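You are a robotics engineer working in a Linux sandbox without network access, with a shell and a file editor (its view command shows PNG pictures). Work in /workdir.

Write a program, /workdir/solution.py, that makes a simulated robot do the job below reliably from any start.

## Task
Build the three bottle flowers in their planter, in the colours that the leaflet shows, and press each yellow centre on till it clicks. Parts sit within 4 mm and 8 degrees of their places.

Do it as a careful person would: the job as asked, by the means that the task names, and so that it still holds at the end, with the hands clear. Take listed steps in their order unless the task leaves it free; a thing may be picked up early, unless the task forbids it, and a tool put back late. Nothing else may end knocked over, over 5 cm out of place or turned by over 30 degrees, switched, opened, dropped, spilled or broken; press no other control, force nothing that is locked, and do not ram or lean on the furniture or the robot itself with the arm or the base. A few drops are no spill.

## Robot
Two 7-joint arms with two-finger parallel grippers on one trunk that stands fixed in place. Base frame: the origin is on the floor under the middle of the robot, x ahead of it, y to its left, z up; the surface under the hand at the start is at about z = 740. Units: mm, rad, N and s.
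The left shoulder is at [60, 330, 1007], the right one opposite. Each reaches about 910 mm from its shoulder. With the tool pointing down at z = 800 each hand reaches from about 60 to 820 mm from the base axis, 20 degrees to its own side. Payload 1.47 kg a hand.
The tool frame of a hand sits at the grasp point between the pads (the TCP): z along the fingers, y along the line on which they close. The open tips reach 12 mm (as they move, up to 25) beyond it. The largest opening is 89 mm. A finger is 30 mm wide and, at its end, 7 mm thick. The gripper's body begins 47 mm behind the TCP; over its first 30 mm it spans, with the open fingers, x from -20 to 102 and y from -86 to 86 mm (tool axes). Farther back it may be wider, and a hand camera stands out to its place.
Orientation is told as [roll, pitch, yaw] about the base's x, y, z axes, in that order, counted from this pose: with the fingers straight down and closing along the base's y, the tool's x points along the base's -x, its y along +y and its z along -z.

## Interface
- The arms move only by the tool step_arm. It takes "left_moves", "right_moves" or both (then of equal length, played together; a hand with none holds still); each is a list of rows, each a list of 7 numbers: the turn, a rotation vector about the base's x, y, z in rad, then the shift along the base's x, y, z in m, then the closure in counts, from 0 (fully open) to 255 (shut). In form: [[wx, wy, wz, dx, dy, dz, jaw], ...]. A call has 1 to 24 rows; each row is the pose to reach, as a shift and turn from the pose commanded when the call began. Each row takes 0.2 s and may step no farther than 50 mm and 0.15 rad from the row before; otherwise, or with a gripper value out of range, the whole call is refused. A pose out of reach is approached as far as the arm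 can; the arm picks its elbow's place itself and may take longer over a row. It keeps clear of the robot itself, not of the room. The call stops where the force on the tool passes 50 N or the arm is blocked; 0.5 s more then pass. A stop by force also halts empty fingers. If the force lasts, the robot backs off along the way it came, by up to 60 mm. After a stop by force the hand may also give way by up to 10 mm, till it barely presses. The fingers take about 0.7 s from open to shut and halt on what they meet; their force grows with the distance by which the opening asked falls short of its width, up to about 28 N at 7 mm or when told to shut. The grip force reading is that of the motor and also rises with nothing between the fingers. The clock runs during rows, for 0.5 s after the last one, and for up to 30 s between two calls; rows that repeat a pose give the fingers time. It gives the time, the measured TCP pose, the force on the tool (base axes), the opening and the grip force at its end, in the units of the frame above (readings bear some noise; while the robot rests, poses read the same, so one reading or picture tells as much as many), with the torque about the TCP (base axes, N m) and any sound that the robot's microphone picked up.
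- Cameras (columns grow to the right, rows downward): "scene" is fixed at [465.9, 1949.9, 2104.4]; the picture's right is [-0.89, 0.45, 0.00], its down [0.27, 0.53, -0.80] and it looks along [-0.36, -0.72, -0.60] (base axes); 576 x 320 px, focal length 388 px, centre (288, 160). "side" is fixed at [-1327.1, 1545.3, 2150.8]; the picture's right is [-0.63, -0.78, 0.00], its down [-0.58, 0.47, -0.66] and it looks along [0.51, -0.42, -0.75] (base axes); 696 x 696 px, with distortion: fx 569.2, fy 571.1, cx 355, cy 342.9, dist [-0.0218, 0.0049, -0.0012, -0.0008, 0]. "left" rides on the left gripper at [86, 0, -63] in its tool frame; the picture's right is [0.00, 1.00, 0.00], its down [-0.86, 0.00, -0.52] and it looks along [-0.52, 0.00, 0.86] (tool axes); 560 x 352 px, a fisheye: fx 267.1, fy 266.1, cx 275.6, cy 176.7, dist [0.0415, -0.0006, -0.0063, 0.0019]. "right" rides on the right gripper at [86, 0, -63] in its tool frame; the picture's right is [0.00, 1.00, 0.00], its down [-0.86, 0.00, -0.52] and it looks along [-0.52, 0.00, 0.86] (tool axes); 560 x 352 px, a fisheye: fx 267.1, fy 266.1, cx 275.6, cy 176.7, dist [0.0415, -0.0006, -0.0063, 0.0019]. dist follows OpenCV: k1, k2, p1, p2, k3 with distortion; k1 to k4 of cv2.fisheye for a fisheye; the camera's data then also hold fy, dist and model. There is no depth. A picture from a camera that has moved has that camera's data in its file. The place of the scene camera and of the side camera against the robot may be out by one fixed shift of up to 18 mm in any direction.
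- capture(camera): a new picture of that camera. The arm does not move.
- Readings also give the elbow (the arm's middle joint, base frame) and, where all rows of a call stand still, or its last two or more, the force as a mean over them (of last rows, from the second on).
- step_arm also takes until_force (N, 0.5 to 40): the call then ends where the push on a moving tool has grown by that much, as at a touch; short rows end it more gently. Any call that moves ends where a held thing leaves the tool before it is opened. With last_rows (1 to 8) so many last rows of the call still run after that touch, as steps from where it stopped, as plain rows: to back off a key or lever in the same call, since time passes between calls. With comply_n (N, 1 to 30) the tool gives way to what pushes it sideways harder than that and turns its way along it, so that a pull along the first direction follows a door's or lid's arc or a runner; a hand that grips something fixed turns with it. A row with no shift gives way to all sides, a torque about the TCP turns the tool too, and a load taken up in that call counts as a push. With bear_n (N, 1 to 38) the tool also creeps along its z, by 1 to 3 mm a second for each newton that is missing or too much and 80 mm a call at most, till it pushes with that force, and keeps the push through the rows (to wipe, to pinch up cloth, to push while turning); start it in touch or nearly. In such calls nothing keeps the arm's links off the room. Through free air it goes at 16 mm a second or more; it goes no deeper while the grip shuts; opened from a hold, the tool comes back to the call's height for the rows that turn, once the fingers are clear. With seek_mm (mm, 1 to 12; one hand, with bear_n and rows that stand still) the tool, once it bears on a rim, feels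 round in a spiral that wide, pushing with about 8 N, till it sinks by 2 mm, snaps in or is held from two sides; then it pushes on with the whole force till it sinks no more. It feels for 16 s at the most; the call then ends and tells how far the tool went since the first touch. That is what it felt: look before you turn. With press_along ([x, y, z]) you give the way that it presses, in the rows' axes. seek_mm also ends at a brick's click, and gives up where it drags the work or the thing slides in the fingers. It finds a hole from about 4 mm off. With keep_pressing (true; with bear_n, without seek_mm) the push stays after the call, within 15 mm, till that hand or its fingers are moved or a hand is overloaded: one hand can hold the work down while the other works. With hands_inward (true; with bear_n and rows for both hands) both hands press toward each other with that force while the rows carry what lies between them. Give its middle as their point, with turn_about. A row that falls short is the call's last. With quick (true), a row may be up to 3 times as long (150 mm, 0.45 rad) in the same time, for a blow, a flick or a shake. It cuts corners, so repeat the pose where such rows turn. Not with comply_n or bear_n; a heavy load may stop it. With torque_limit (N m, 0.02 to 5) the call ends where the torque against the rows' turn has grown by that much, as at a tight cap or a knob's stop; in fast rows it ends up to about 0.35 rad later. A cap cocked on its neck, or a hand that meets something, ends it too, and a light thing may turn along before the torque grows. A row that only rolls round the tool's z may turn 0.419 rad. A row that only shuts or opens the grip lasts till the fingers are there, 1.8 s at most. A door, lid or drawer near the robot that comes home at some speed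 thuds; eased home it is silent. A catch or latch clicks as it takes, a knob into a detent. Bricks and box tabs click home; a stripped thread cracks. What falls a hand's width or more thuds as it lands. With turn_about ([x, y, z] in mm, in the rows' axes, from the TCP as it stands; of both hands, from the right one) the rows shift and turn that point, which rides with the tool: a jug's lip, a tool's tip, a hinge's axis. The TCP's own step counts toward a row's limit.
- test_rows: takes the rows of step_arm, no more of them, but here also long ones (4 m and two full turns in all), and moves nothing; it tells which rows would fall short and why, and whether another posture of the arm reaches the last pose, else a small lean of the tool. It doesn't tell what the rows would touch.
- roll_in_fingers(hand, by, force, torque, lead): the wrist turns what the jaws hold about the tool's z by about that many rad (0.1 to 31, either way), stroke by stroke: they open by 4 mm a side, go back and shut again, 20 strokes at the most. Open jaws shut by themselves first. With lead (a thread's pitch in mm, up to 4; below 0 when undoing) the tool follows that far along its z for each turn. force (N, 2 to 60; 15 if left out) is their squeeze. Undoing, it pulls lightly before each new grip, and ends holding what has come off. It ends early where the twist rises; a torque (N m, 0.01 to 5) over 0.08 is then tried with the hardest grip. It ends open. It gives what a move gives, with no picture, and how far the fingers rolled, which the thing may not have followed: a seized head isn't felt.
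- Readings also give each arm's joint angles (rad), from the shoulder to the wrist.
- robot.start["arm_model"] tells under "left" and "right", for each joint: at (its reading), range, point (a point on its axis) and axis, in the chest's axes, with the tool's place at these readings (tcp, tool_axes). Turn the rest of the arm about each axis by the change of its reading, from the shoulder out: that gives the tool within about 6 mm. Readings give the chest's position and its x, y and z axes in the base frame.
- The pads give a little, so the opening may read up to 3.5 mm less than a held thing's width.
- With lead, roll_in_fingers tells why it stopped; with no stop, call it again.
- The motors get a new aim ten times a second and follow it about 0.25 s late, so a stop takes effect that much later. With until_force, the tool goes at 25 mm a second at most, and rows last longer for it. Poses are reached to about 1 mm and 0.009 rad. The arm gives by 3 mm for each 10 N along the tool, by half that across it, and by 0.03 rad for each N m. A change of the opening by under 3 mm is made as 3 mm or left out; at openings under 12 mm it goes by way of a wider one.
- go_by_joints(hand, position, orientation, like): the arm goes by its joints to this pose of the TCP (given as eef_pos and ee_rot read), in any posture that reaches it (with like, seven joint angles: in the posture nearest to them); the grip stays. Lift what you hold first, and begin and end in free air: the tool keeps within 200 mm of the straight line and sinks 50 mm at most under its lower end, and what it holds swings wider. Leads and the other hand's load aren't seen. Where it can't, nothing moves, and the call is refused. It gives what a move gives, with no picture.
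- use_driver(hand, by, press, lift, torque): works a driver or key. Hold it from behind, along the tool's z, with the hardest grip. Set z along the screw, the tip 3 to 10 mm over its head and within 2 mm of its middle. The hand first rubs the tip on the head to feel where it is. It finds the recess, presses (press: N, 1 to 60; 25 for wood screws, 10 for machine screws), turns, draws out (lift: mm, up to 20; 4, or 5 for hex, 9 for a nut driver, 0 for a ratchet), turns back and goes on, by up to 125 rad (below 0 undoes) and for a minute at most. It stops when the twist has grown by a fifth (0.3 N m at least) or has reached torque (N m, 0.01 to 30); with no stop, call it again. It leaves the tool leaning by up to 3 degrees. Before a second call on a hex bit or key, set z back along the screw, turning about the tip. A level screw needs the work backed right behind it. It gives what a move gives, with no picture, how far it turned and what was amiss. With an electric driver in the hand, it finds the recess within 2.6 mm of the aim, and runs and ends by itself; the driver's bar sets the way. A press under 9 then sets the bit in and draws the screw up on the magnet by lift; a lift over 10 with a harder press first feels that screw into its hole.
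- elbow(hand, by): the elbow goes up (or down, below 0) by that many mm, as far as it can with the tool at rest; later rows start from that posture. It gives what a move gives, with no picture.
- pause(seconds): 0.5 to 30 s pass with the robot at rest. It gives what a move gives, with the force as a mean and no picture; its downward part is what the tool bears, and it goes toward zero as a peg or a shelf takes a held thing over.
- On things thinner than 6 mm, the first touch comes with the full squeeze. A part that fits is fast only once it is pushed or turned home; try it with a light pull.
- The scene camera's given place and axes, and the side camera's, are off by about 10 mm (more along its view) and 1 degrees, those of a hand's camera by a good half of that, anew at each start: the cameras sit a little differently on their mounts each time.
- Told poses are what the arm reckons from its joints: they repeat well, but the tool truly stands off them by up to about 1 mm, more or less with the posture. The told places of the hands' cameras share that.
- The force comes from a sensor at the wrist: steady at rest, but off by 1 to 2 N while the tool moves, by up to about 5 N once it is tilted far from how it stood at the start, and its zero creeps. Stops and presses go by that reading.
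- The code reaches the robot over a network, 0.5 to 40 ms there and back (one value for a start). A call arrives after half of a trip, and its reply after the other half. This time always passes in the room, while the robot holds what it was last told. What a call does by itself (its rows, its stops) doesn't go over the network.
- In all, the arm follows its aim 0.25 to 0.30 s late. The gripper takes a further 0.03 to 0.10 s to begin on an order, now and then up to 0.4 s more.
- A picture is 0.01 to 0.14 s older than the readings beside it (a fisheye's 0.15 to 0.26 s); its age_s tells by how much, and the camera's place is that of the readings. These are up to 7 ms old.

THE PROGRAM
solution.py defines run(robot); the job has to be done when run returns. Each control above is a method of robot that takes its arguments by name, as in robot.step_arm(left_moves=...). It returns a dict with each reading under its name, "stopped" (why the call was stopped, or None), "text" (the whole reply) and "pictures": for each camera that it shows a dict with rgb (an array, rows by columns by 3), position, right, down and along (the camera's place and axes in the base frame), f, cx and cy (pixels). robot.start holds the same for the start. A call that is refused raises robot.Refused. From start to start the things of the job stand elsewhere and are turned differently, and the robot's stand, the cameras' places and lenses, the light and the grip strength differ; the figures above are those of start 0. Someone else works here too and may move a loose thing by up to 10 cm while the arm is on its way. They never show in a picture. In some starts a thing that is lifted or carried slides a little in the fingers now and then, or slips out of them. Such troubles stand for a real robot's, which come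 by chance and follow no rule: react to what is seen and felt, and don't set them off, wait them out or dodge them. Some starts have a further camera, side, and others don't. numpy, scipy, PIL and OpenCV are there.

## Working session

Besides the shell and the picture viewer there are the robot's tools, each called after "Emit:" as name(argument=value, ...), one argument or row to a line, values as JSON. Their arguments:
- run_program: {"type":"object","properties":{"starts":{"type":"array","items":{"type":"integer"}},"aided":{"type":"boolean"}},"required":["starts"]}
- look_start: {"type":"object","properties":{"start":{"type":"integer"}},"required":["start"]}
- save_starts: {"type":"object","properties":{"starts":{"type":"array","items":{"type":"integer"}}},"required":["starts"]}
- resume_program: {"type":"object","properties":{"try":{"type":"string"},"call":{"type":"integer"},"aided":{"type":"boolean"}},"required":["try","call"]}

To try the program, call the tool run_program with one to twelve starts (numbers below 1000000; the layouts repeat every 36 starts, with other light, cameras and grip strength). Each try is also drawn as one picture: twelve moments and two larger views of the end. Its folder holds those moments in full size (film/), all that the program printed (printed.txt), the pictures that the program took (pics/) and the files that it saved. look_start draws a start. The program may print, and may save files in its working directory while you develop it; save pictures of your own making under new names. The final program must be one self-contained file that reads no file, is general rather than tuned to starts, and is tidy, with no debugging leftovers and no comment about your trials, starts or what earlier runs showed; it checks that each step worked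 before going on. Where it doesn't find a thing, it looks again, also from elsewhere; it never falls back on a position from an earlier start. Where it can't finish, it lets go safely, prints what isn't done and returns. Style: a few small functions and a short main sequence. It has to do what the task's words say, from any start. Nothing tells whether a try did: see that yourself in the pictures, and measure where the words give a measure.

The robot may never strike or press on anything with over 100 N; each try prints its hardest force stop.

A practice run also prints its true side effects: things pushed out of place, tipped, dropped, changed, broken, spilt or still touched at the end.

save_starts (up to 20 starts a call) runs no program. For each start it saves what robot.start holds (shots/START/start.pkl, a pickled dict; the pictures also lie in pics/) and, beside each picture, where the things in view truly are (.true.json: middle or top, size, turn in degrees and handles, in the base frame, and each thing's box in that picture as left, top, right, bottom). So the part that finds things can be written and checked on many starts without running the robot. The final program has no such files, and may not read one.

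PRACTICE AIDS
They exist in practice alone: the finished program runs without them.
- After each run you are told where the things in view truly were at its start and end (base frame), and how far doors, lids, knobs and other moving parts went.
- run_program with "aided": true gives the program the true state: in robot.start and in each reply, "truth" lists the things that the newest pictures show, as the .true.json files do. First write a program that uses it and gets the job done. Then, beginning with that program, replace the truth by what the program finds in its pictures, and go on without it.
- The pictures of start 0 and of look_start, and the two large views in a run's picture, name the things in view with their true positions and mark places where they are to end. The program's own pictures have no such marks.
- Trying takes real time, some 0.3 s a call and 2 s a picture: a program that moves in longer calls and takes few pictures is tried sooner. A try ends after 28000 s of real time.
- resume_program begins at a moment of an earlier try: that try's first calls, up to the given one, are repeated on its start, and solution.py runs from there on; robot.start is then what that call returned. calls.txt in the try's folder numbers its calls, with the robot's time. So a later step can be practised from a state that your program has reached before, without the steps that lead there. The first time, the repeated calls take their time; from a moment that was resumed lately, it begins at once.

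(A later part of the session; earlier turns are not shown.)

```bash
cd /workdir && wc -l src/* && cat src/70_work.py
```

```text
   69 src/10_geom.py
  118 src/20_shapes.py
  194 src/30_vision.py
   30 src/35_arm.py
  214 src/40_hand.py
  193 src/50_find.py
  155 src/60_plan.py
  163 src/65_table.py
  468 src/70_work.py
   20 src/90_main.py
 1624 total
# ---------------------------------------------------------------- the work

# Places to look from, for the left hand: x, y and lean. The second set is for a second look.
LOOKOUTS = (((500, 420, 0.4), (690, 400, 0.7), (640, 60, 0.75)), ((720, 500, 0.6), (600, 280, 0.55), (420, 0, 0.3)))
# Where to try round a mouth, the likeliest first; x runs along the hand's heading, where a held part is least sure.
PROBES = sorted((np.array([1.5 * x + 0.75 * (y % 2), 1.3 * y, 0]) for x in range(-6, 7) for y in range(-4, 5)),
                key=lambda offset: np.hypot(offset[0] / 1.5, offset[1]))


class Stuck(Exception):
    """The job cannot be carried on."""


class Setback(Exception):
    """A step did not work and has to be begun again."""


def home_of(hand):
    return tool_pose((380, 480 * hand.sign, 1100), 0.3 * hand.sign, 0.1)


def look_round(hand, places):
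    """Pictures from high above this hand's half of the table."""
    pictures = []
    for x, y, lean in places:
        hand.go(tool_pose((x, y * hand.sign, 1080), 0, lean))
        pictures.append(hand.capture())
    return pictures


def survey(hands):
    """Calibrates both cameras and finds everything. Returns the table and the colours of each kind, pot by pot."""
    for hand in hands:
        hand.go(moved(hand.pose, UP * (1100 - hand.pose[2, 3])))
        hand.swing(home_of(hand))
    views = []
    for places in LOOKOUTS:
        for hand in hands:
            hand.open(FULL_OPENING)
            pictures = look_round(hand, places)
            if places is LOOKOUTS[0]:
                pictures += hand.calibrate(np.array([600, 150 * hand.sign, 1140]))
            views += [hand.view(picture, hand.opening) for picture in pictures]
            hand.go(home_of(hand))
        planter, planter_share = find_planter(views)
        leaflet, leaflet_share = find_leaflet(views, planter)
        beside = [view.without(pieces_of(LEAFLET, leaflet)) for view in views]
        parts = find_kit(beside)
        missing = [part.name for part in parts if part.pose is None]
        missing += [name for name, share in (("planter", planter_share), ("leaflet", leaflet_share)) if share < 0.3]
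        if not missing:
            colours = {kind: read_leaflet(views, leaflet, kind) if kind.name in PRINTED_RINGS else kind.colours
                       for kind in KINDS}
            return Table(planter, leaflet, plan_map(beside, "wood", TABLE + 9), parts), colours
    raise Stuck("not found: " + ", ".join(missing))


class Builder:
    def __init__(self, hands, table, colours):
        self.hands, self.hand, self.table, self.colours = hands, hands[0], table, colours
        self.part = None  # what the hand holds, with:
        self.held = self.origin = self.width = self.play = None  # its pose in the tool and before, and two openings

    # ---- moving about

    def use(self, hand):
        if hand is not self.hand:
            self.travel(home_of(self.hand))
        self.hand = hand

    def points(self):
        points = hand_points(round(self.hand.opening))
        return points if self.part is None else np.vstack([points, apply(self.held, self.part.skin)])

    def travel(self, goal, gap=20):
        """Takes the hand, with what it holds, over everything to a pose."""
        hand, room = self.hand, self.table.room()
        for attempt in range(3):
            far = not hand.near(goal, 120)
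            goals, easy = room.route(hand, goal, self.points(), gap)
            arrived = (easy or attempt or not far) and hand.go(*goals)
            self.check_grip()
            if arrived:
                return
            high = [within_reach(hand.shoulder, moved(end, UP * (1200 - end[2, 3])), 60) for end in (hand.pose, goal)]
            hand.go(moved(hand.pose, UP * 30), high[0])
            if not hand.swing(high[1]) and hand.pose[2, 3] > 1100:
                hand.swing(moved(home_of(hand), UP * 100))
        raise Setback("the arm did not get there")

    def easiest(self, poses, prices):
        poses = np.array([within_reach(self.hand.shoulder, pose) for pose in poses])
        return poses[np.argmin(self.table.room().cost(self.hand.shoulder, poses, self.points()) + prices)]

    def look_beside(self, pose, lift):
        """A view of what lies under the fingers at this pose, from a little above and to the side."""
        ahead = turn(UP * heading_of(pose))
        poses = [moved(pose, ahead @ (x, y, lift + z)) for z in (0, 40, 90)
                 for x, y in ((-40, 40), (-40, -40), (-60, 0), (0, 50), (0, -50))]
        self.travel(self.easiest(poses, 0.02 * np.arange(len(poses))))
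        return self.hand.look()

    def look_at(self, point, distance, earlier=()):
        """A clear view of a point from about this distance, and from another side than the earlier views."""
        hand = self.hand
        tools = [tool_pose((0, 0, 0), hand.bearing(frame(point)) + heading, lean)
                 for heading in np.linspace(-1.2, 1.2, 7) for lean in (0.1, 0.35, 0.6, 0.85)]
        poses = np.array([moved(tool, point - apply(tool @ hand.camera, unit(np.array([aside, -0.15, 1])) * back))
                          for tool in tools for aside in (-0.4, 0, 0.4) for back in distance * np.array([1, 1.3, 1.7])])
        eyes = (poses @ hand.camera)[:, :3, 3]
        prices = 2 * np.linalg.norm(eyes - point, axis=1) / distance + 3 * self.table.room().hides(point, eyes)
        prices += 0.1 * turned(poses, hand.pose) + BARRED * (strain(hand.shoulder, poses) >= BARRED)
        for view in earlier:
            prices += 3 * ramp(np.linalg.norm(unit(eyes - point) - unit(view.pose[:3, 3] - point), axis=1), 0.7, 0.2)
        self.travel(self.easiest(poses, prices))
        return hand.look()

    def look_about(self, point, distance, count, without):
        views = []
        for _ in range(count):
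            view = self.look_at(point, distance, views)
            held = [] if self.part is None else pieces_of(self.part.shape, self.hand.pose @ self.held)
            views.append(view.without(pieces_of(LEAFLET, self.table.leaflet) + held + without))
        return views

    # ---- finding

    def inspect(self, part, grasp):
        """Takes a close look at a standing part that is about to be gripped, and tells whether it is there."""
        hover = moved(grasp, way_out(grasp) * (part.height - part.kind.grip + 35))
        views = [self.look_beside(hover, 40)]
        self.travel(self.easiest([moved(hover, UP * z) for z in (0, 30, 60)], (0, 0.02, 0.04)), 10)
        views.append(self.hand.look())
        if part.tall:
            starts, tilt, enough = [part.pose @ upright((0, 0, 0), yaw) for yaw in (0, np.pi)], 0.03, 1
        else:
            starts, tilt, enough = [part.pose] + rest_poses(part, part.middle() - UP * part.height / 2), 0.2, 0.85
        pose, share = settle(views, part.shape, starts, (5, 5, 4, tilt, tilt, 0.15), enough, (14, 8, 4, 2.5, 2))
        part.pose = pose if min(share, agreement(views[-1:], part.shape, pose)) > 0.3 else None
        return part.pose is not None

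    def look_for(self, part, place=None):
        """Looks from afar at a place, or closely at the part, which may lie any way up. Tells whether it shows."""
        point, distance = (part.middle(), 160 + part.height / 3) if place is None else (place, 330)
        views = self.look_about(point, distance, 3, self.table.pieces([part]))
        part.pose = find_stray(views, part)
        if part.pose is not None and part.kind is CENTRE_KIND:
            part.pose = hole_side(views, part)
        return part.pose is not None

    def search(self, part):
        """Looks for a part that was moved or dropped: first where it was last, then all over the table."""
        first = np.append(part.last_seen[:2], TABLE)
< truncated lines 201-221 >
...rt, self.part = self.part, None
            part.lose(self.hand.pose @ self.held)
            raise Setback(f"the {part.name} has slipped out of the fingers")

    def measure_grip(self, view, wary=True):
        """Finds how the part sits between the fingers; if wary, it takes a clearly better fit to change that."""
        views, shape, pads = [view.in_frame(self.hand.pose)], self.part.shape, frame(UP * 18)
        starts = [self.held] + [self.held @ upright((0, 0, 0), roll) for roll in (-0.35, 0.35) if self.part.kind.period]
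        starts += [pads @ frame(rotation=turn([0, swing, 0])) @ inverse(pads) @ self.held for swing in (-0.2, 0.2)]
        starts += [moved(self.held, -self.hand.pose[2, :3] * sink) for sink in (5, 12)]
        enough, gain = (0.5, 0.15) if self.part.kind is STEM_KIND else (0.85, 0.08)
        held, share = settle(views, shape, starts, (2, 0.5, 2, 0.02, 0.08, 0.05), enough, (6, 4, 2.5, 2))
        if share > max(0.45, agreement(views, shape, self.held) + gain * wary):
            self.held = held

    def fetch(self, part, pot):
        """Picks a part up with a grip that suits this pot, or with no pot, setting it down upright."""
        hand, pose = self.hand, part.pose
        cost, grasp = self.table.best_grasp(hand, part, pot, 0.03)
        hand.open(part.play())
        if not (self.look_for(part) if part.fallen() else self.inspect(part, grasp)):
            part.lose(pose)
            raise Setback(f"the {part.name} is not where it was")
        cost, grasp = self.table.best_grasp(hand, part, pot, 0.3)
        if cost >= BARRED:
            raise Setback(f"no room to grip the {part.name}")
        self.grip(part, grasp)
        hand.feel(way_out(grasp) * part.kind.draw, 15)
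        self.check_grip()
        self.measure_grip(hand.look(), wary=False)

    def grip(self, part, grasp):
        hand, out, width, self.play = self.hand, way_out(grasp), part.width(), part.play()
        top = apply(part.pose, part.corners)[:, 2].max() - apply(grasp, hand_points(width))[:, 2].min()
        if abs(hand.opening - self.play) > 3:
            hand.open(self.play)
        self.travel(moved(grasp, out * (top + 14)), 5)
        if not hand.feel((grasp - hand.pose)[:3, 3] - out * 3 * part.fallen(), 4, 3):
            hand.slide(out * (finger_advance(width) - finger_advance(self.play)))
        self.origin, self.held = part.pose, inverse(hand.pose) @ part.pose
        part.lose(part.pose)
        if hand.near(grasp, 6):
            hand.open(0)
            if abs(hand.opening - width) < max(4, width / 5):
                self.part, self.width = part, hand.opening
                return
            hand.open(max(self.play, hand.opening + 6))
        part.misses.append(grasp)
        hand.slide(out * (top + 30))
        raise Setback(f"the fingers missed the {part.name}")

    def let_go(self, way):
        part, self.part = self.part, None
        part.pose = self.hand.pose @ self.held
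        self.hand.open(self.play)
        above = self.table.room().levels[2][cells(self.hand.pose[:3, 3])] - apply(part.pose, UP * part.kind.grip)[2]
        self.hand.slide(way * np.clip(above + 30, 40, 100), 12)

    def foot(self):
        return (self.hand.pose @ self.held)[:3, 3]

    # ---- putting on

    def find_mouth(self, pot, views):
        """Where the foot of the held part has to enter and where it has to end, or None if that doesn't show."""
        table, kind = self.table, self.part.kind
        if kind in (STEM_KIND, SLEEVE_KIND):
            planter, share = fit(views, PLANTER, table.planter, (4, 4, 1.5, 0, 0, 0.03))
            if share < 0.45:
                return None
            table.move_planter(planter)
        if kind is STEM_KIND:
            pot_pose, share = fit(views, POT_TOP, table.on_pot(pot, 0), (1.5, 1.5, 0.5, 0, 0, 0), (3, 2))
            return pot_pose[:3, 3], pot_pose[:3, 3] + UP * kind.seat
        stem, share = fit(views, STEM_TIP, table.on_pot(pot, STEM_KIND.seat), (4, 4, 1.5, 0, 0, 0), (14, 8, 4, 2.5, 2))
        mouth = stem[:3, 3] + UP * (kind.mouth - STEM_KIND.seat)
        end = table.on_pot(pot, 0)[:3, 3] if kind is SLEEVE_KIND else mouth + UP * (kind.seat - kind.mouth)
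        return (mouth, end) if share > 0.3 else None

    def over(self, point, yaw):
        """The tool's pose with the held part upright and its foot at this point."""
        return upright(point, yaw_of(self.table.planter) + yaw) @ inverse(self.held)

    def mouth_views(self, pot, yaw):
        """Two views of a pot or its stem; where they can, with the hand turned as it will be when putting on."""
        if not -0.4 < lean_in_hand(self.held) < 0.85:
            return self.look_about(self.table.on_pot(pot, self.part.kind.mouth)[:3, 3], 210, 3, [])
        hover, views = self.over(self.table.on_pot(pot, self.part.kind.mouth + 14)[:3, 3], yaw), []
        for pose, lift in ((hover, 15), (moved(hover, turn(UP * heading_of(hover)) @ (-5, -50, 0)), 0)):
            view = self.look_beside(pose, lift)
            self.measure_grip(view)
            views.append(view.without(pieces_of(self.part.shape, self.hand.pose @ self.held)))
        return views

    def bring(self, pot):
        """Carries the held part to its pot. Returns its turn, the mouth and the end of its way in."""
        hand, table, kind = self.hand, self.table, self.part.kind
        for _ in range(2):
            yaws = yaws_of(kind)
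            poses = np.array([self.over(table.on_pot(pot, kind.seat)[:3, 3], yaw) for yaw in yaws])
            costs = table.place_costs(hand, kind, pot, poses) + 0.05 * turned(poses, hand.pose)
            if costs.min() >= BARRED:
                raise Setback(f"no room to put the {self.part.name} on")
            yaw = yaws[costs.argmin()]
            way = self.find_mouth(pot, self.mouth_views(pot, yaw))
            if way:
                return yaw, *way
            self.find_planter_again()
        raise Setback("the pot does not show")

    def thread(self, yaw, mouth, end, tries):
        """Starts the held part into its hole or onto its stem, trying round the mouth if it stands on the rim."""
        hand, depth, rim = self.hand, min(14, (mouth - end)[2] - 4), mouth[2] + 2
        self.travel(self.over(mouth + UP * 12, yaw), 4)
        for attempt, offset in enumerate(PROBES[:tries]):
            if attempt % 9 == 0:
                self.measure_grip(hand.look(), wary=attempt == 0)
            aim = mouth + turn(UP * heading_of(hand.pose)) @ offset
            hand.go(self.over(np.append(aim[:2], rim + 3), yaw))
            for force in (4, 6):
                hand.feel(aim - UP * depth - self.foot(), force, 0.9)
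                if self.foot()[2] < mouth[2] - depth + 1.5 or not self.holding():
                    return True
                if self.foot()[2] > mouth[2] - 2.5:
                    break
            rim = max(mouth[2], self.foot()[2])
            hand.slide(UP * (rim + (12 if attempt % 9 == 8 else 4) - self.foot()[2]))
        return False

    def lower(self, end):
        """Slides the threaded part down till it sits."""
        while self.holding() and self.foot()[2] > end[2] + 12:
            way = end - self.foot()
            if not self.hand.feel(way * min(90, -way[2] - 8) / -way[2], 6):
                break
        for force in (3, 6, 9):
            if self.holding() and self.foot()[2] > end[2] + 2.5:
                self.hand.feel(end - UP * 4 - self.foot(), force, 1.2)

    def press(self, force):
        """Pushes straight down and eases off again. Tells whether there was a click."""
        hand = self.hand
        clicked = "snap" in hand.slide(-UP * (force + 14), 2, until_force=force)["text"]
        for _ in range(4):
            if hand.force[2] > 3:
                hand.slide(UP * hand.force[2] * 0.6)
        return clicked

    def press_with_fingertips(self, centre):
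        hand = self.hand
        hand.open(0)
        above = touching(hand.pose, apply(centre.pose, UP * (centre.height + 8)))
        clicked = any(hand.go(above) and self.press(force) for force in (25, 35))
        hand.go(moved(above, UP * 25))
        return clicked

    def sits(self, part, seat):
        """Looks at a part that was let go on its flower, and tells whether it is at its seat."""
        starts = [moved(seat, UP * lift) @ upright((0, 0, 0), roll)
                  for lift in (0, 8, 20, part.pose[2, 3] - seat[2, 3]) for roll in (0, -0.35, 0.35)]
        views = []
        for _ in range(3):
            views.append(self.look_at(part.middle(), 180, views) if views else self.hand.look())
            pose, share = settle(views[-1:], part.shape, starts, (2, 2, 3, 0.01, 0.01, 0.1), 0.7, (8, 4, 2.5, 2))
            if share > 0.35:
                part.pose = pose
                twist = abs(wrap(yaw_of(pose) - yaw_of(seat), part.kind.period)) if part.kind.period else 0
                return pose[2, 3] < seat[2, 3] + (5 if part.kind is CENTRE_KIND else 3.5) and twist < 0.08
        part.lose(seat)
        raise Setback(f"the {part.name} is not on its flower")

    def put_on(self, pot):
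        hand, part = self.hand, self.part
        for tries in (27, 54):
            yaw, mouth, end = self.bring(pot)
            if self.thread(yaw, mouth, end, tries):
                break
        else:
            raise Setback(f"the {part.name} does not go on")
        seat = upright(end, yaw_of(self.table.planter) + yaw)
        if part.kind is CENTRE_KIND:
            clicked = self.holding() and self.press(22)
            self.let_go(way_out(hand.pose))
            self.sits(part, seat)
            part.sits = clicked or self.press_with_fingertips(part)
        else:
            for last in (False, False, True):
                self.lower(end)
                self.let_go(way_out(hand.pose))
                part.sits = self.sits(part, seat)
                if part.sits or last:
                    break
                self.grip(part, upright(np.append(end[:2], part.pose[2, 3]), yaw_of(part.pose)) @ inverse(self.held))
                hand.go(self.over(self.foot() + UP * 5, yaw))
        part.pot, part.pose = pot, seat

    # ---- the order of things

    def put_aside(self, room):
        """Sets the held part down, as upright as may be, where it will be easy to take again."""
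        hand, part, held = self.hand, self.part, self.held
        level = setting_down(part, held, self.play)[0]
        if part.kind is STEM_KIND or part.tall and tilt_of(level @ held) > 0.08:
            level = moved(self.origin, UP * part.kind.width / 2 - part.middle(self.origin)) @ inverse(held)
        racked = part.kind is STEM_KIND and tilt_of(self.origin) < 0.05
        goal = self.origin @ inverse(held) if racked else self.table.resting_place(hand, part, held, level, room)
        self.travel(moved(goal, UP * part.kind.draw))
        hand.feel(-UP * (part.kind.draw + 4), 3, 2)
        self.check_grip()
        tipping = tilt_of(goal @ held) > 0.08
        self.let_go(-hand.pose[:3, 2] if tipping else way_out(hand.pose))
        if tipping:
            part.lose(part.pose)

    def drag(self, part):
        """Draws a part that cannot be gripped where it lies into the open."""
        (cost, tool, shift), hand = min(((self.table.best_drag(hand, part), hand) for hand in self.hands),
                                        key=lambda way: way[0][0])
        if cost >= BARRED:
            raise Stuck(f"the {part.name} is out of reach")
        self.use(hand)
        hand.open(0)
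        self.travel(moved(tool, UP * 20), 5)
        if not hand.feel(-UP * 30, 3, 1.5):
            hand.slide(-UP * 2)
            hand.feel(shift, 12)
        part.lose(moved(part.pose, shift))
        hand.slide(UP * 50)

    def rearrange(self, part, room):
        """Makes a part easier to put on: takes it up and sets it down elsewhere, or failing that, drags it."""
        def cost(hand):
            return self.table.best_grasp(hand, part, None)[0]

        hand = min(self.hands, key=cost)
        if cost(hand) < BARRED:
            self.use(hand)
            self.fetch(part, None)
            self.put_aside(room)
        elif part.studied:
            self.drag(part)
        else:
            part.lose(part.pose)

    def make_way(self, part):
        """Moves a part out now if the flowers would leave too little room to reach it later."""
        table, flowers = self.table, self.table.built(part.kind)
        rooms = table.room([part]), table.room([other for other in table.parts if other is part or other.tall], flowers)
        now, later = (min(table.picks(hand, part, room)[1].min() for hand in self.hands) for room in rooms)
        if later > max(2.5, now + 1) and now < BARRED:
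            self.rearrange(part, table.room(extra=flowers))

    def choose(self, kind):
        """The cost, part, pot and hand to go on with: the hardest pair of the easiest pairing."""
        table = self.table
        parts = [part for part in table.parts if part.kind is kind and part.pot is None]
        pots = [pot for pot in range(3) if all(part.kind is not kind for part in table.flower(pot))]
        ways = {(part, pot): min(((table.best_grasp(hand, part, pot)[0] + 0.15 * (hand is not self.hand), part, pot, hand)
                                  for hand in self.hands), key=lambda way: way[0])
                for part in parts for pot in pots if part.colour == self.colours[kind][pot]}
        pairings = [[ways[pair] for pair in zip(parts, order)] for order in permutations(pots)
                    if all(pair in ways for pair in zip(parts, order))]
        pairing = min(pairings, key=lambda pairs: sum(min(way[0], 20) for way in pairs))
        return max(pairing, key=lambda way: way[0] if way[0] < BARRED else -way[0])

    def add(self, kind):
        cost, part, pot, hand = self.choose(kind)
        if cost >= BARRED:
            self.rearrange(part, self.table.room([part]))
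            raise Setback(f"the {part.name} had to be set right first")
        self.use(hand)
        self.fetch(part, pot)
        self.put_on(pot)

    def persist(self, step, subject):
        """Does a step, and after a setback frees the hand, finds what has moved and does the step again."""
        for _ in range(12):
            try:
                if self.part is not None:
                    self.put_aside(self.table.room())
                for part in self.table.parts:
                    if part.pose is None:
                        self.search(part)
                return step(subject)
            except Setback as setback:
                print("Going on after a setback:", setback)
        raise Stuck("too many setbacks")

    def withdraw(self):
        """Sets down what is held, if anything, and takes the hand clear."""
        with suppress(Setback):
            if self.part is not None:
                self.put_aside(self.table.room())
        with suppress(Setback):
            self.travel(home_of(self.hand))
```

```bash
cd /workdir && cat src/30_vision.py src/90_main.py && cat mk.sh && cat exp/debug.py
```

```text
# ---------------------------------------------------------------- pictures

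# Hue, half width of the hue band and least saturation, with the table top taken as grey.
HUES = {"blue": (217, 22, 0.25), "purple": (272, 22, 0.2), "pink": (338, 13, 0.2),
        "red": (2, 7, 0.42), "orange": (23, 7, 0.55), "yellow": (50, 11, 0.45),
        "green": (112, 45, 0.22), "clay": (14, 6.5, 0.4), "wood": (34, 8, 0.25)}


class View:
    """One fisheye picture with the pose of its camera."""

    def __init__(self, picture, pose, balance=np.ones(3), hidden=None):
        self.picture, self.pose, self.hidden = picture, pose, hidden
        self.rgb = picture["rgb"].astype(np.float32) * np.float32(balance)
        self.focal = np.array([picture["f"], picture["fy"]])
        self.middle = np.array([picture["cx"], picture["cy"]])
        self.hsv = cv2.cvtColor(cv2.GaussianBlur(self.rgb, (0, 0), 0.8), cv2.COLOR_RGB2HSV)
        self.maps = {}

    def stretch(self, angle):
        return np.polyval([*self.picture["dist"][::-1], 1.0], angle * angle)

    def local(self, points):
        return (np.asarray(points, float) - self.pose[:3, 3]) @ self.pose[:3, :3]

    def project(self, points):
        local = self.local(points)
        radius = np.hypot(local[..., 0], local[..., 1])[..., None] + 1e-9
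        angle = np.minimum(np.arctan2(radius, local[..., 2:]), 1.5)
        return self.middle + self.focal * local[..., :2] / radius * angle * self.stretch(angle)

    def rays(self, pixels):
        flat = (np.asarray(pixels, float) - self.middle) / self.focal
        angle = radius = np.linalg.norm(flat, axis=-1, keepdims=True) + 1e-9
        for _ in range(5):
            angle = radius / self.stretch(angle)
        return np.concatenate([flat / radius * np.sin(angle), np.cos(angle)], -1) @ self.pose[:3, :3].T

    def at_height(self, pixels, height):
        rays = self.rays(pixels)
        return self.pose[:3, 3] + rays * (height - self.pose[2, 3]) / np.minimum(rays[..., 2:], -1e-3)

    def sees(self, pixels):
        """Which of these pixels lie within the picture and beside the fingers."""
        rows, columns = self.rgb.shape[:2]
        x, y = np.moveaxis(np.round(pixels).astype(int), -1, 0)
        inside = (x > 3) & (x < columns - 4) & (y > 3) & (y < rows - 4)
        inside &= np.linalg.norm((pixels - self.middle) / self.focal, axis=-1) < 1.08
        if self.hidden is not None:
            inside &= ~self.hidden[y.clip(0, rows - 1), x.clip(0, columns - 1)]
        return inside

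    def in_frame(self, pose):
        """The same picture for work in another frame."""
        view = copy(self)
        view.pose = inverse(pose) @ self.pose
        return view

    def hiding(self, mask):
        """The same picture with these pixels left out."""
        view = copy(self)
        view.hidden = self.hidden | (cv2.dilate(mask, np.ones((3, 3), np.uint8)) > 0)
        return view

    def without(self, pieces):
        return self.hiding(silhouette(self, pieces))

    def likeness(self, colour):
        """For each pixel, from 0 to 1, how much it has this colour."""
        if colour not in self.maps:
            self.maps = dict([*self.maps.items()][-1:])
            self.maps[colour] = np.float32(colour_score(colour, *cv2.split(self.hsv)))
        return self.maps[colour]


def colour_score(colour, hue, saturation, value):
    if colour == "dark":
        return ramp(value, 95, 45)
    if colour == "soil":
        return ramp(abs(wrap(hue - 26, 360)), 13, 7) * ramp(saturation, 0.54, 0.42) \
            * ramp(saturation, 0.1, 0.2) * ramp(value, 175, 140)
    if colour == "white":
        warm = ramp(saturation * np.cos(np.radians(hue - 38)), 0.02, 0.06) * ramp(abs(wrap(hue - 40, 360)), 45, 25)
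        return ramp(saturation, 0.3, 0.2) * np.maximum(warm * ramp(value, 70, 110), ramp(value, 185, 225))
    middle, width, least = HUES[colour]
    return ramp(abs(wrap(hue - middle, 360)), 1.25 * width, 0.75 * width) \
        * ramp(saturation, least - 0.08, least + 0.08) * ramp(value, 15, 30)


def outline(view, piece, spacing=2.5):
    """Points along the silhouette of a convex piece, with their pixels and outward normals."""
    local = view.local(piece)
    if local[:, 2].min() < 15:
        return np.zeros((0, 3)), np.zeros((0, 2)), np.zeros((0, 2))
    hull = cv2.convexHull(np.float32(local[:, :2] / local[:, 2:]), returnPoints=False)[:, 0]
    corners = piece[np.append(hull, hull[0])]
    run = np.append(0, np.cumsum(np.linalg.norm(np.diff(view.project(corners), axis=0), axis=1) + 1e-6))
    marks = np.linspace(0, run[-1] - 0.2, max(8, int(run[-1] / spacing)), endpoint=False)
    points, ahead = (np.stack([np.interp(marks + gap, run, c) for c in corners.T], 1) for gap in (0, 0.2))
    pixels = view.project(points)
    return points, pixels, unit(view.project(ahead) - pixels)[:, ::-1] * (1, -1)


def silhouette(view, pieces):
    mask = np.zeros(view.rgb.shape[:2], np.uint8)
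    for piece in pieces:
        pixels = outline(view, piece)[1]
        if len(pixels):
            cv2.fillPoly(mask, [np.int32(np.round(pixels * 8))], 1, shift=3)
    return mask


def sample(image, pixels):
    pixels = np.float32(pixels)
    return cv2.remap(image, pixels[..., 0], pixels[..., 1], cv2.INTER_LINEAR, borderMode=cv2.BORDER_REPLICATE)


def visible_outline(view, pieces):
    points, pixels, normals = (np.concatenate(a) for a in zip(*(outline(view, p) for p in pieces)))
    keep = view.sees(pixels - 2 * normals) & view.sees(pixels + 2 * normals)
    if keep.any() and len(pieces) > 1:
        cover = np.float32(silhouette(view, pieces))
        keep &= sample(cover, pixels[:, None] + normals[:, None] * [[2.0], [3.5]]).max(1) < 0.4
    return points[keep], pixels[keep], normals[keep]


def on_edges(view, pieces):
    """The share of the pieces' silhouette that lies on an edge of any colour; glare does not mislead it."""
    _, pixels, normals = visible_outline(view, pieces)
    if not len(pixels):
        return 0.0
    across = sample(cv2.GaussianBlur(view.rgb, (0, 0), 0.8), pixels[:, None] + normals[:, None] * np.arange(-5, 6)[:, None])
    steps = np.linalg.norm(across[:, 2:] - across[:, :-2], axis=2)
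    here = steps[:, 3:6].max(1)
    return np.mean(ramp(here, 8, 20) * ramp(here / (steps.max(1) + 1e-6), 0.6, 0.95))


def match_edges(view, pieces, colour, reach):
    """Pairs the visible silhouette of the pieces with edges of that colour up to `reach` pixels off."""
    points, pixels, normals = visible_outline(view, pieces)
    if not len(points):
        return points, pixels, normals, np.zeros(0, bool)
    offsets = np.arange(-reach - 1.5, reach + 1.6, 0.5)
    profile = sample(view.likeness(colour), pixels[:, None] + normals[:, None] * offsets[:, None])
    drop = profile[:, :-6] - profile[:, 6:]
    best = np.argmax(drop * (1 - 0.4 * (offsets[3:-3] / reach) ** 2), axis=1)
    found = drop[np.arange(len(best)), best] > 0.3
    edges = pixels + normals * offsets[best + 3, None]
    for _ in range(2):
        across = sample(view.rgb, edges[:, None] + normals[:, None] * np.linspace(-2, 2, 9)[:, None])
        step = across[:, :1] - across[:, -1:]
        share = np.clip(((across - across[:, -1:]) * step).sum(2) / ((step * step).sum(2) + 1), 0, 1)
        edges = edges + normals * np.clip((share.sum(1, keepdims=True) - 0.5) / 2 - 2, -0.8, 0.8)
    return points, edges, normals, found & view.sees(edges)


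def fit(views, shape, pose, freedom, reaches=(8, 5, 3, 2)):
    """Moves a shape ({colour: convex pieces}) onto its edges in the views.

    `freedom` is the expected error of `pose`: three shifts and three turns along the base's axes.
    Returns the pose and the share of the visible silhouette that lies on an edge.
    """
    pivot = apply(pose, np.concatenate(sum(shape.values(), [])).mean(0))
    freedom, change, share = np.array(freedom, float), np.zeros(6), 0.0

    def placed(change):
        shift, spin = np.split(change * freedom, 2)
        return frame(pivot + shift, turn(spin)) @ frame(-pivot) @ pose

    def gaps(change):
        now = placed(change)
        return np.concatenate([((view.project(apply(now, points)) - edges) * normals).sum(1)
                               for view, points, edges, normals in pairs])

    for reach in reaches:
        now, pairs, visible = placed(change), [], 0
        for view in views:
            for colour, pieces in shape.items():
                points, edges, normals, found = match_edges(view, [apply(now, p) for p in pieces], colour, reach)
                pairs.append((view, apply(inverse(now), points[found]), edges[found], normals[found]))
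                visible += len(found)
        if sum(len(pair[1]) for pair in pairs) < 8:
            return now, 0.0
        for _ in range(3):
            gap = gaps(change)
            slope = np.stack([(gaps(change + step) - gap) * 1e3 for step in np.eye(6) * 1e-3], 1)
            weight = 0.5 / (1 + (gap / (0.25 * reach)) ** 2)
            change -= np.linalg.solve(slope.T * weight @ slope + np.eye(6), slope.T @ (weight * gap) + change)
        share = np.sum(np.exp(-0.7 * gaps(change) ** 2)) / visible
    return placed(change), share


def agreement(views, shape, pose):
    return fit(views, shape, pose, np.zeros(6), (2,))[1]
def run(robot):
    hands = [Hand(robot, "left"), Hand(robot, "right")]
    try:
        builder = Builder(hands, *survey(hands))
    except Stuck as trouble:
        print("Nothing was built;", trouble)
        return
    parts = builder.table.parts
    try:
        for part in parts:
            if not part.tall:
                builder.persist(builder.make_way, part)
        for kind in KINDS:
            for _ in POTS:
                builder.persist(builder.add, kind)
    except (Stuck, robot.Refused) as trouble:
        print("Stopped:", trouble)
    builder.withdraw()
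    undone = [part.name for part in parts if not part.sits]
    print("Not in place: " + ", ".join(undone) if undone else "All three flowers are built.")
#!/bin/bash
# mk.sh [extra files]: builds solution.py
cd /workdir; python3 - "$@" <<'P'
import glob,sys
t=[open(f).read().strip('\n') for f in sorted(glob.glob('src/[0-8]*.py'))+sys.argv[1:]]
open('solution.py','w').write('\n\n\n'.join(t)+'\n')
P
python3 -m py_compile solution.py && wc -l solution.py
import pickle, time, traceback
np.set_printoptions(precision=1, suppress=True, linewidth=200)
SHOTS, LOG, STACK, NOW, INSIDE, HANDS = [], [], [], [0.0], [], {}
def log(*a): LOG.append('%5.0f ' % NOW[0] + '. ' * len(STACK) + ' '.join(str(x) for x in a))
def pp(p): return '%s ax%s yaw %.0f' % (p[:3, 3], np.degrees(p[:2, 2]) if p[2, 2] > .7 else np.round(p[:3, 2], 2), np.degrees(yaw_of(p)))
BUILDERS = []; _init = Builder.__init__
def init(b, *a): _init(b, *a); BUILDERS.append(b)
Builder.__init__ = init
_capture = Hand.capture
def capture(h):
    pic = _capture(h); SHOTS.append(dict(name='/'.join(STACK), side=h.side, pic=pic, pose=h.pose.copy(), opening=h.opening, camera=h.camera, balance=h.balance, held=[(b.part.kind.name, b.part.colour, b.held) for b in BUILDERS if b.part])); log('pic', len(SHOTS) - 1); return pic
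Hand.capture = capture
_read = Hand.read
def read(h, r):
    _read(h, r); HANDS[h.side] = h; NOW[0] = r['time_s']; heard = [l for l in r['text'].split('\n') if l.startswith('heard')]
    j = np.array(r[h.side + '_joint angles']); m = posture(h.shoulder, h.pose)
    log(h.side[0], h.pose[:3, 3], 'h%.0f l%.0f' % (np.degrees(heading_of(h.pose)), np.degrees(np.arccos(np.clip(-h.pose[2, 2], -1, 1)))), 'F', h.force, 'w', h.opening, 'elb%.0f j6 %.1f' % (np.linalg.norm(r[h.side + '_elbow'] - m[2]), j[5]), 'TOUCH' if 'changed by as much as was asked' in (r['stopped'] or '') else (r['stopped'] or '')[:150], *heard)
    if heard and 'snap' not in str(heard): print(LOG[-1])
    return r
Hand.read = read
_fit = fit
def fit(views, shape, pose, freedom, reaches=(8, 5, 3, 2)):
    p, s = _fit(views, shape, pose, freedom, reaches)
    if STACK and STACK[-1] not in ('survey', 'search', 'find_planter_again') and not INSIDE: log('fit', list(shape), pp(p), 'd', (p - pose)[:3, 3], 'share %.2f' % s)
    return p, s
_settle = settle
def settle(views, shape, starts, *a):
    INSIDE.append(1); p, s = _settle(views, shape, starts, *a); INSIDE.pop(); log('settle', list(shape), pp(p), 'd', (p - starts[0])[:3, 3], 'share %.2f' % s); return p, s
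def traced(f, name):
    def g(*a, **k):
        log(name, *[getattr(x, 'name', x) for x in a if isinstance(x, (Part, Kind, int))]); STACK.append(name)
        try: return f(*a, **k)
        except Setback as e: log('SETBACK', e); raise
        finally: STACK.pop()
    return g
for n in dir(Builder):
    if n in 'look_for drag rearrange inspect search fetch let_go bring find_planter_again thread lower press put_on put_aside make_way add press_with_fingertips sits grip turn_over'.split(): setattr(Builder, n, traced(getattr(Builder, n), n))
survey = traced(survey, 'survey')
_run = run
def run(robot):
    t0 = time.time()
    try: _run(robot)
    except Exception: traceback.print_exc(); raise
    finally:
        for s in SHOTS:
            if s['name'] == 'survey':
                s.update(camera=HANDS[s['side']].camera, balance=HANDS[s['side']].balance)
        pickle.dump(SHOTS, open('shots.pkl', 'wb')); open('log.txt', 'w').write('\n'.join(LOG) + '\n'); print('real %.0f cpu %.0f pics %d' % (time.time() - t0, time.process_time(), len(SHOTS)))
```

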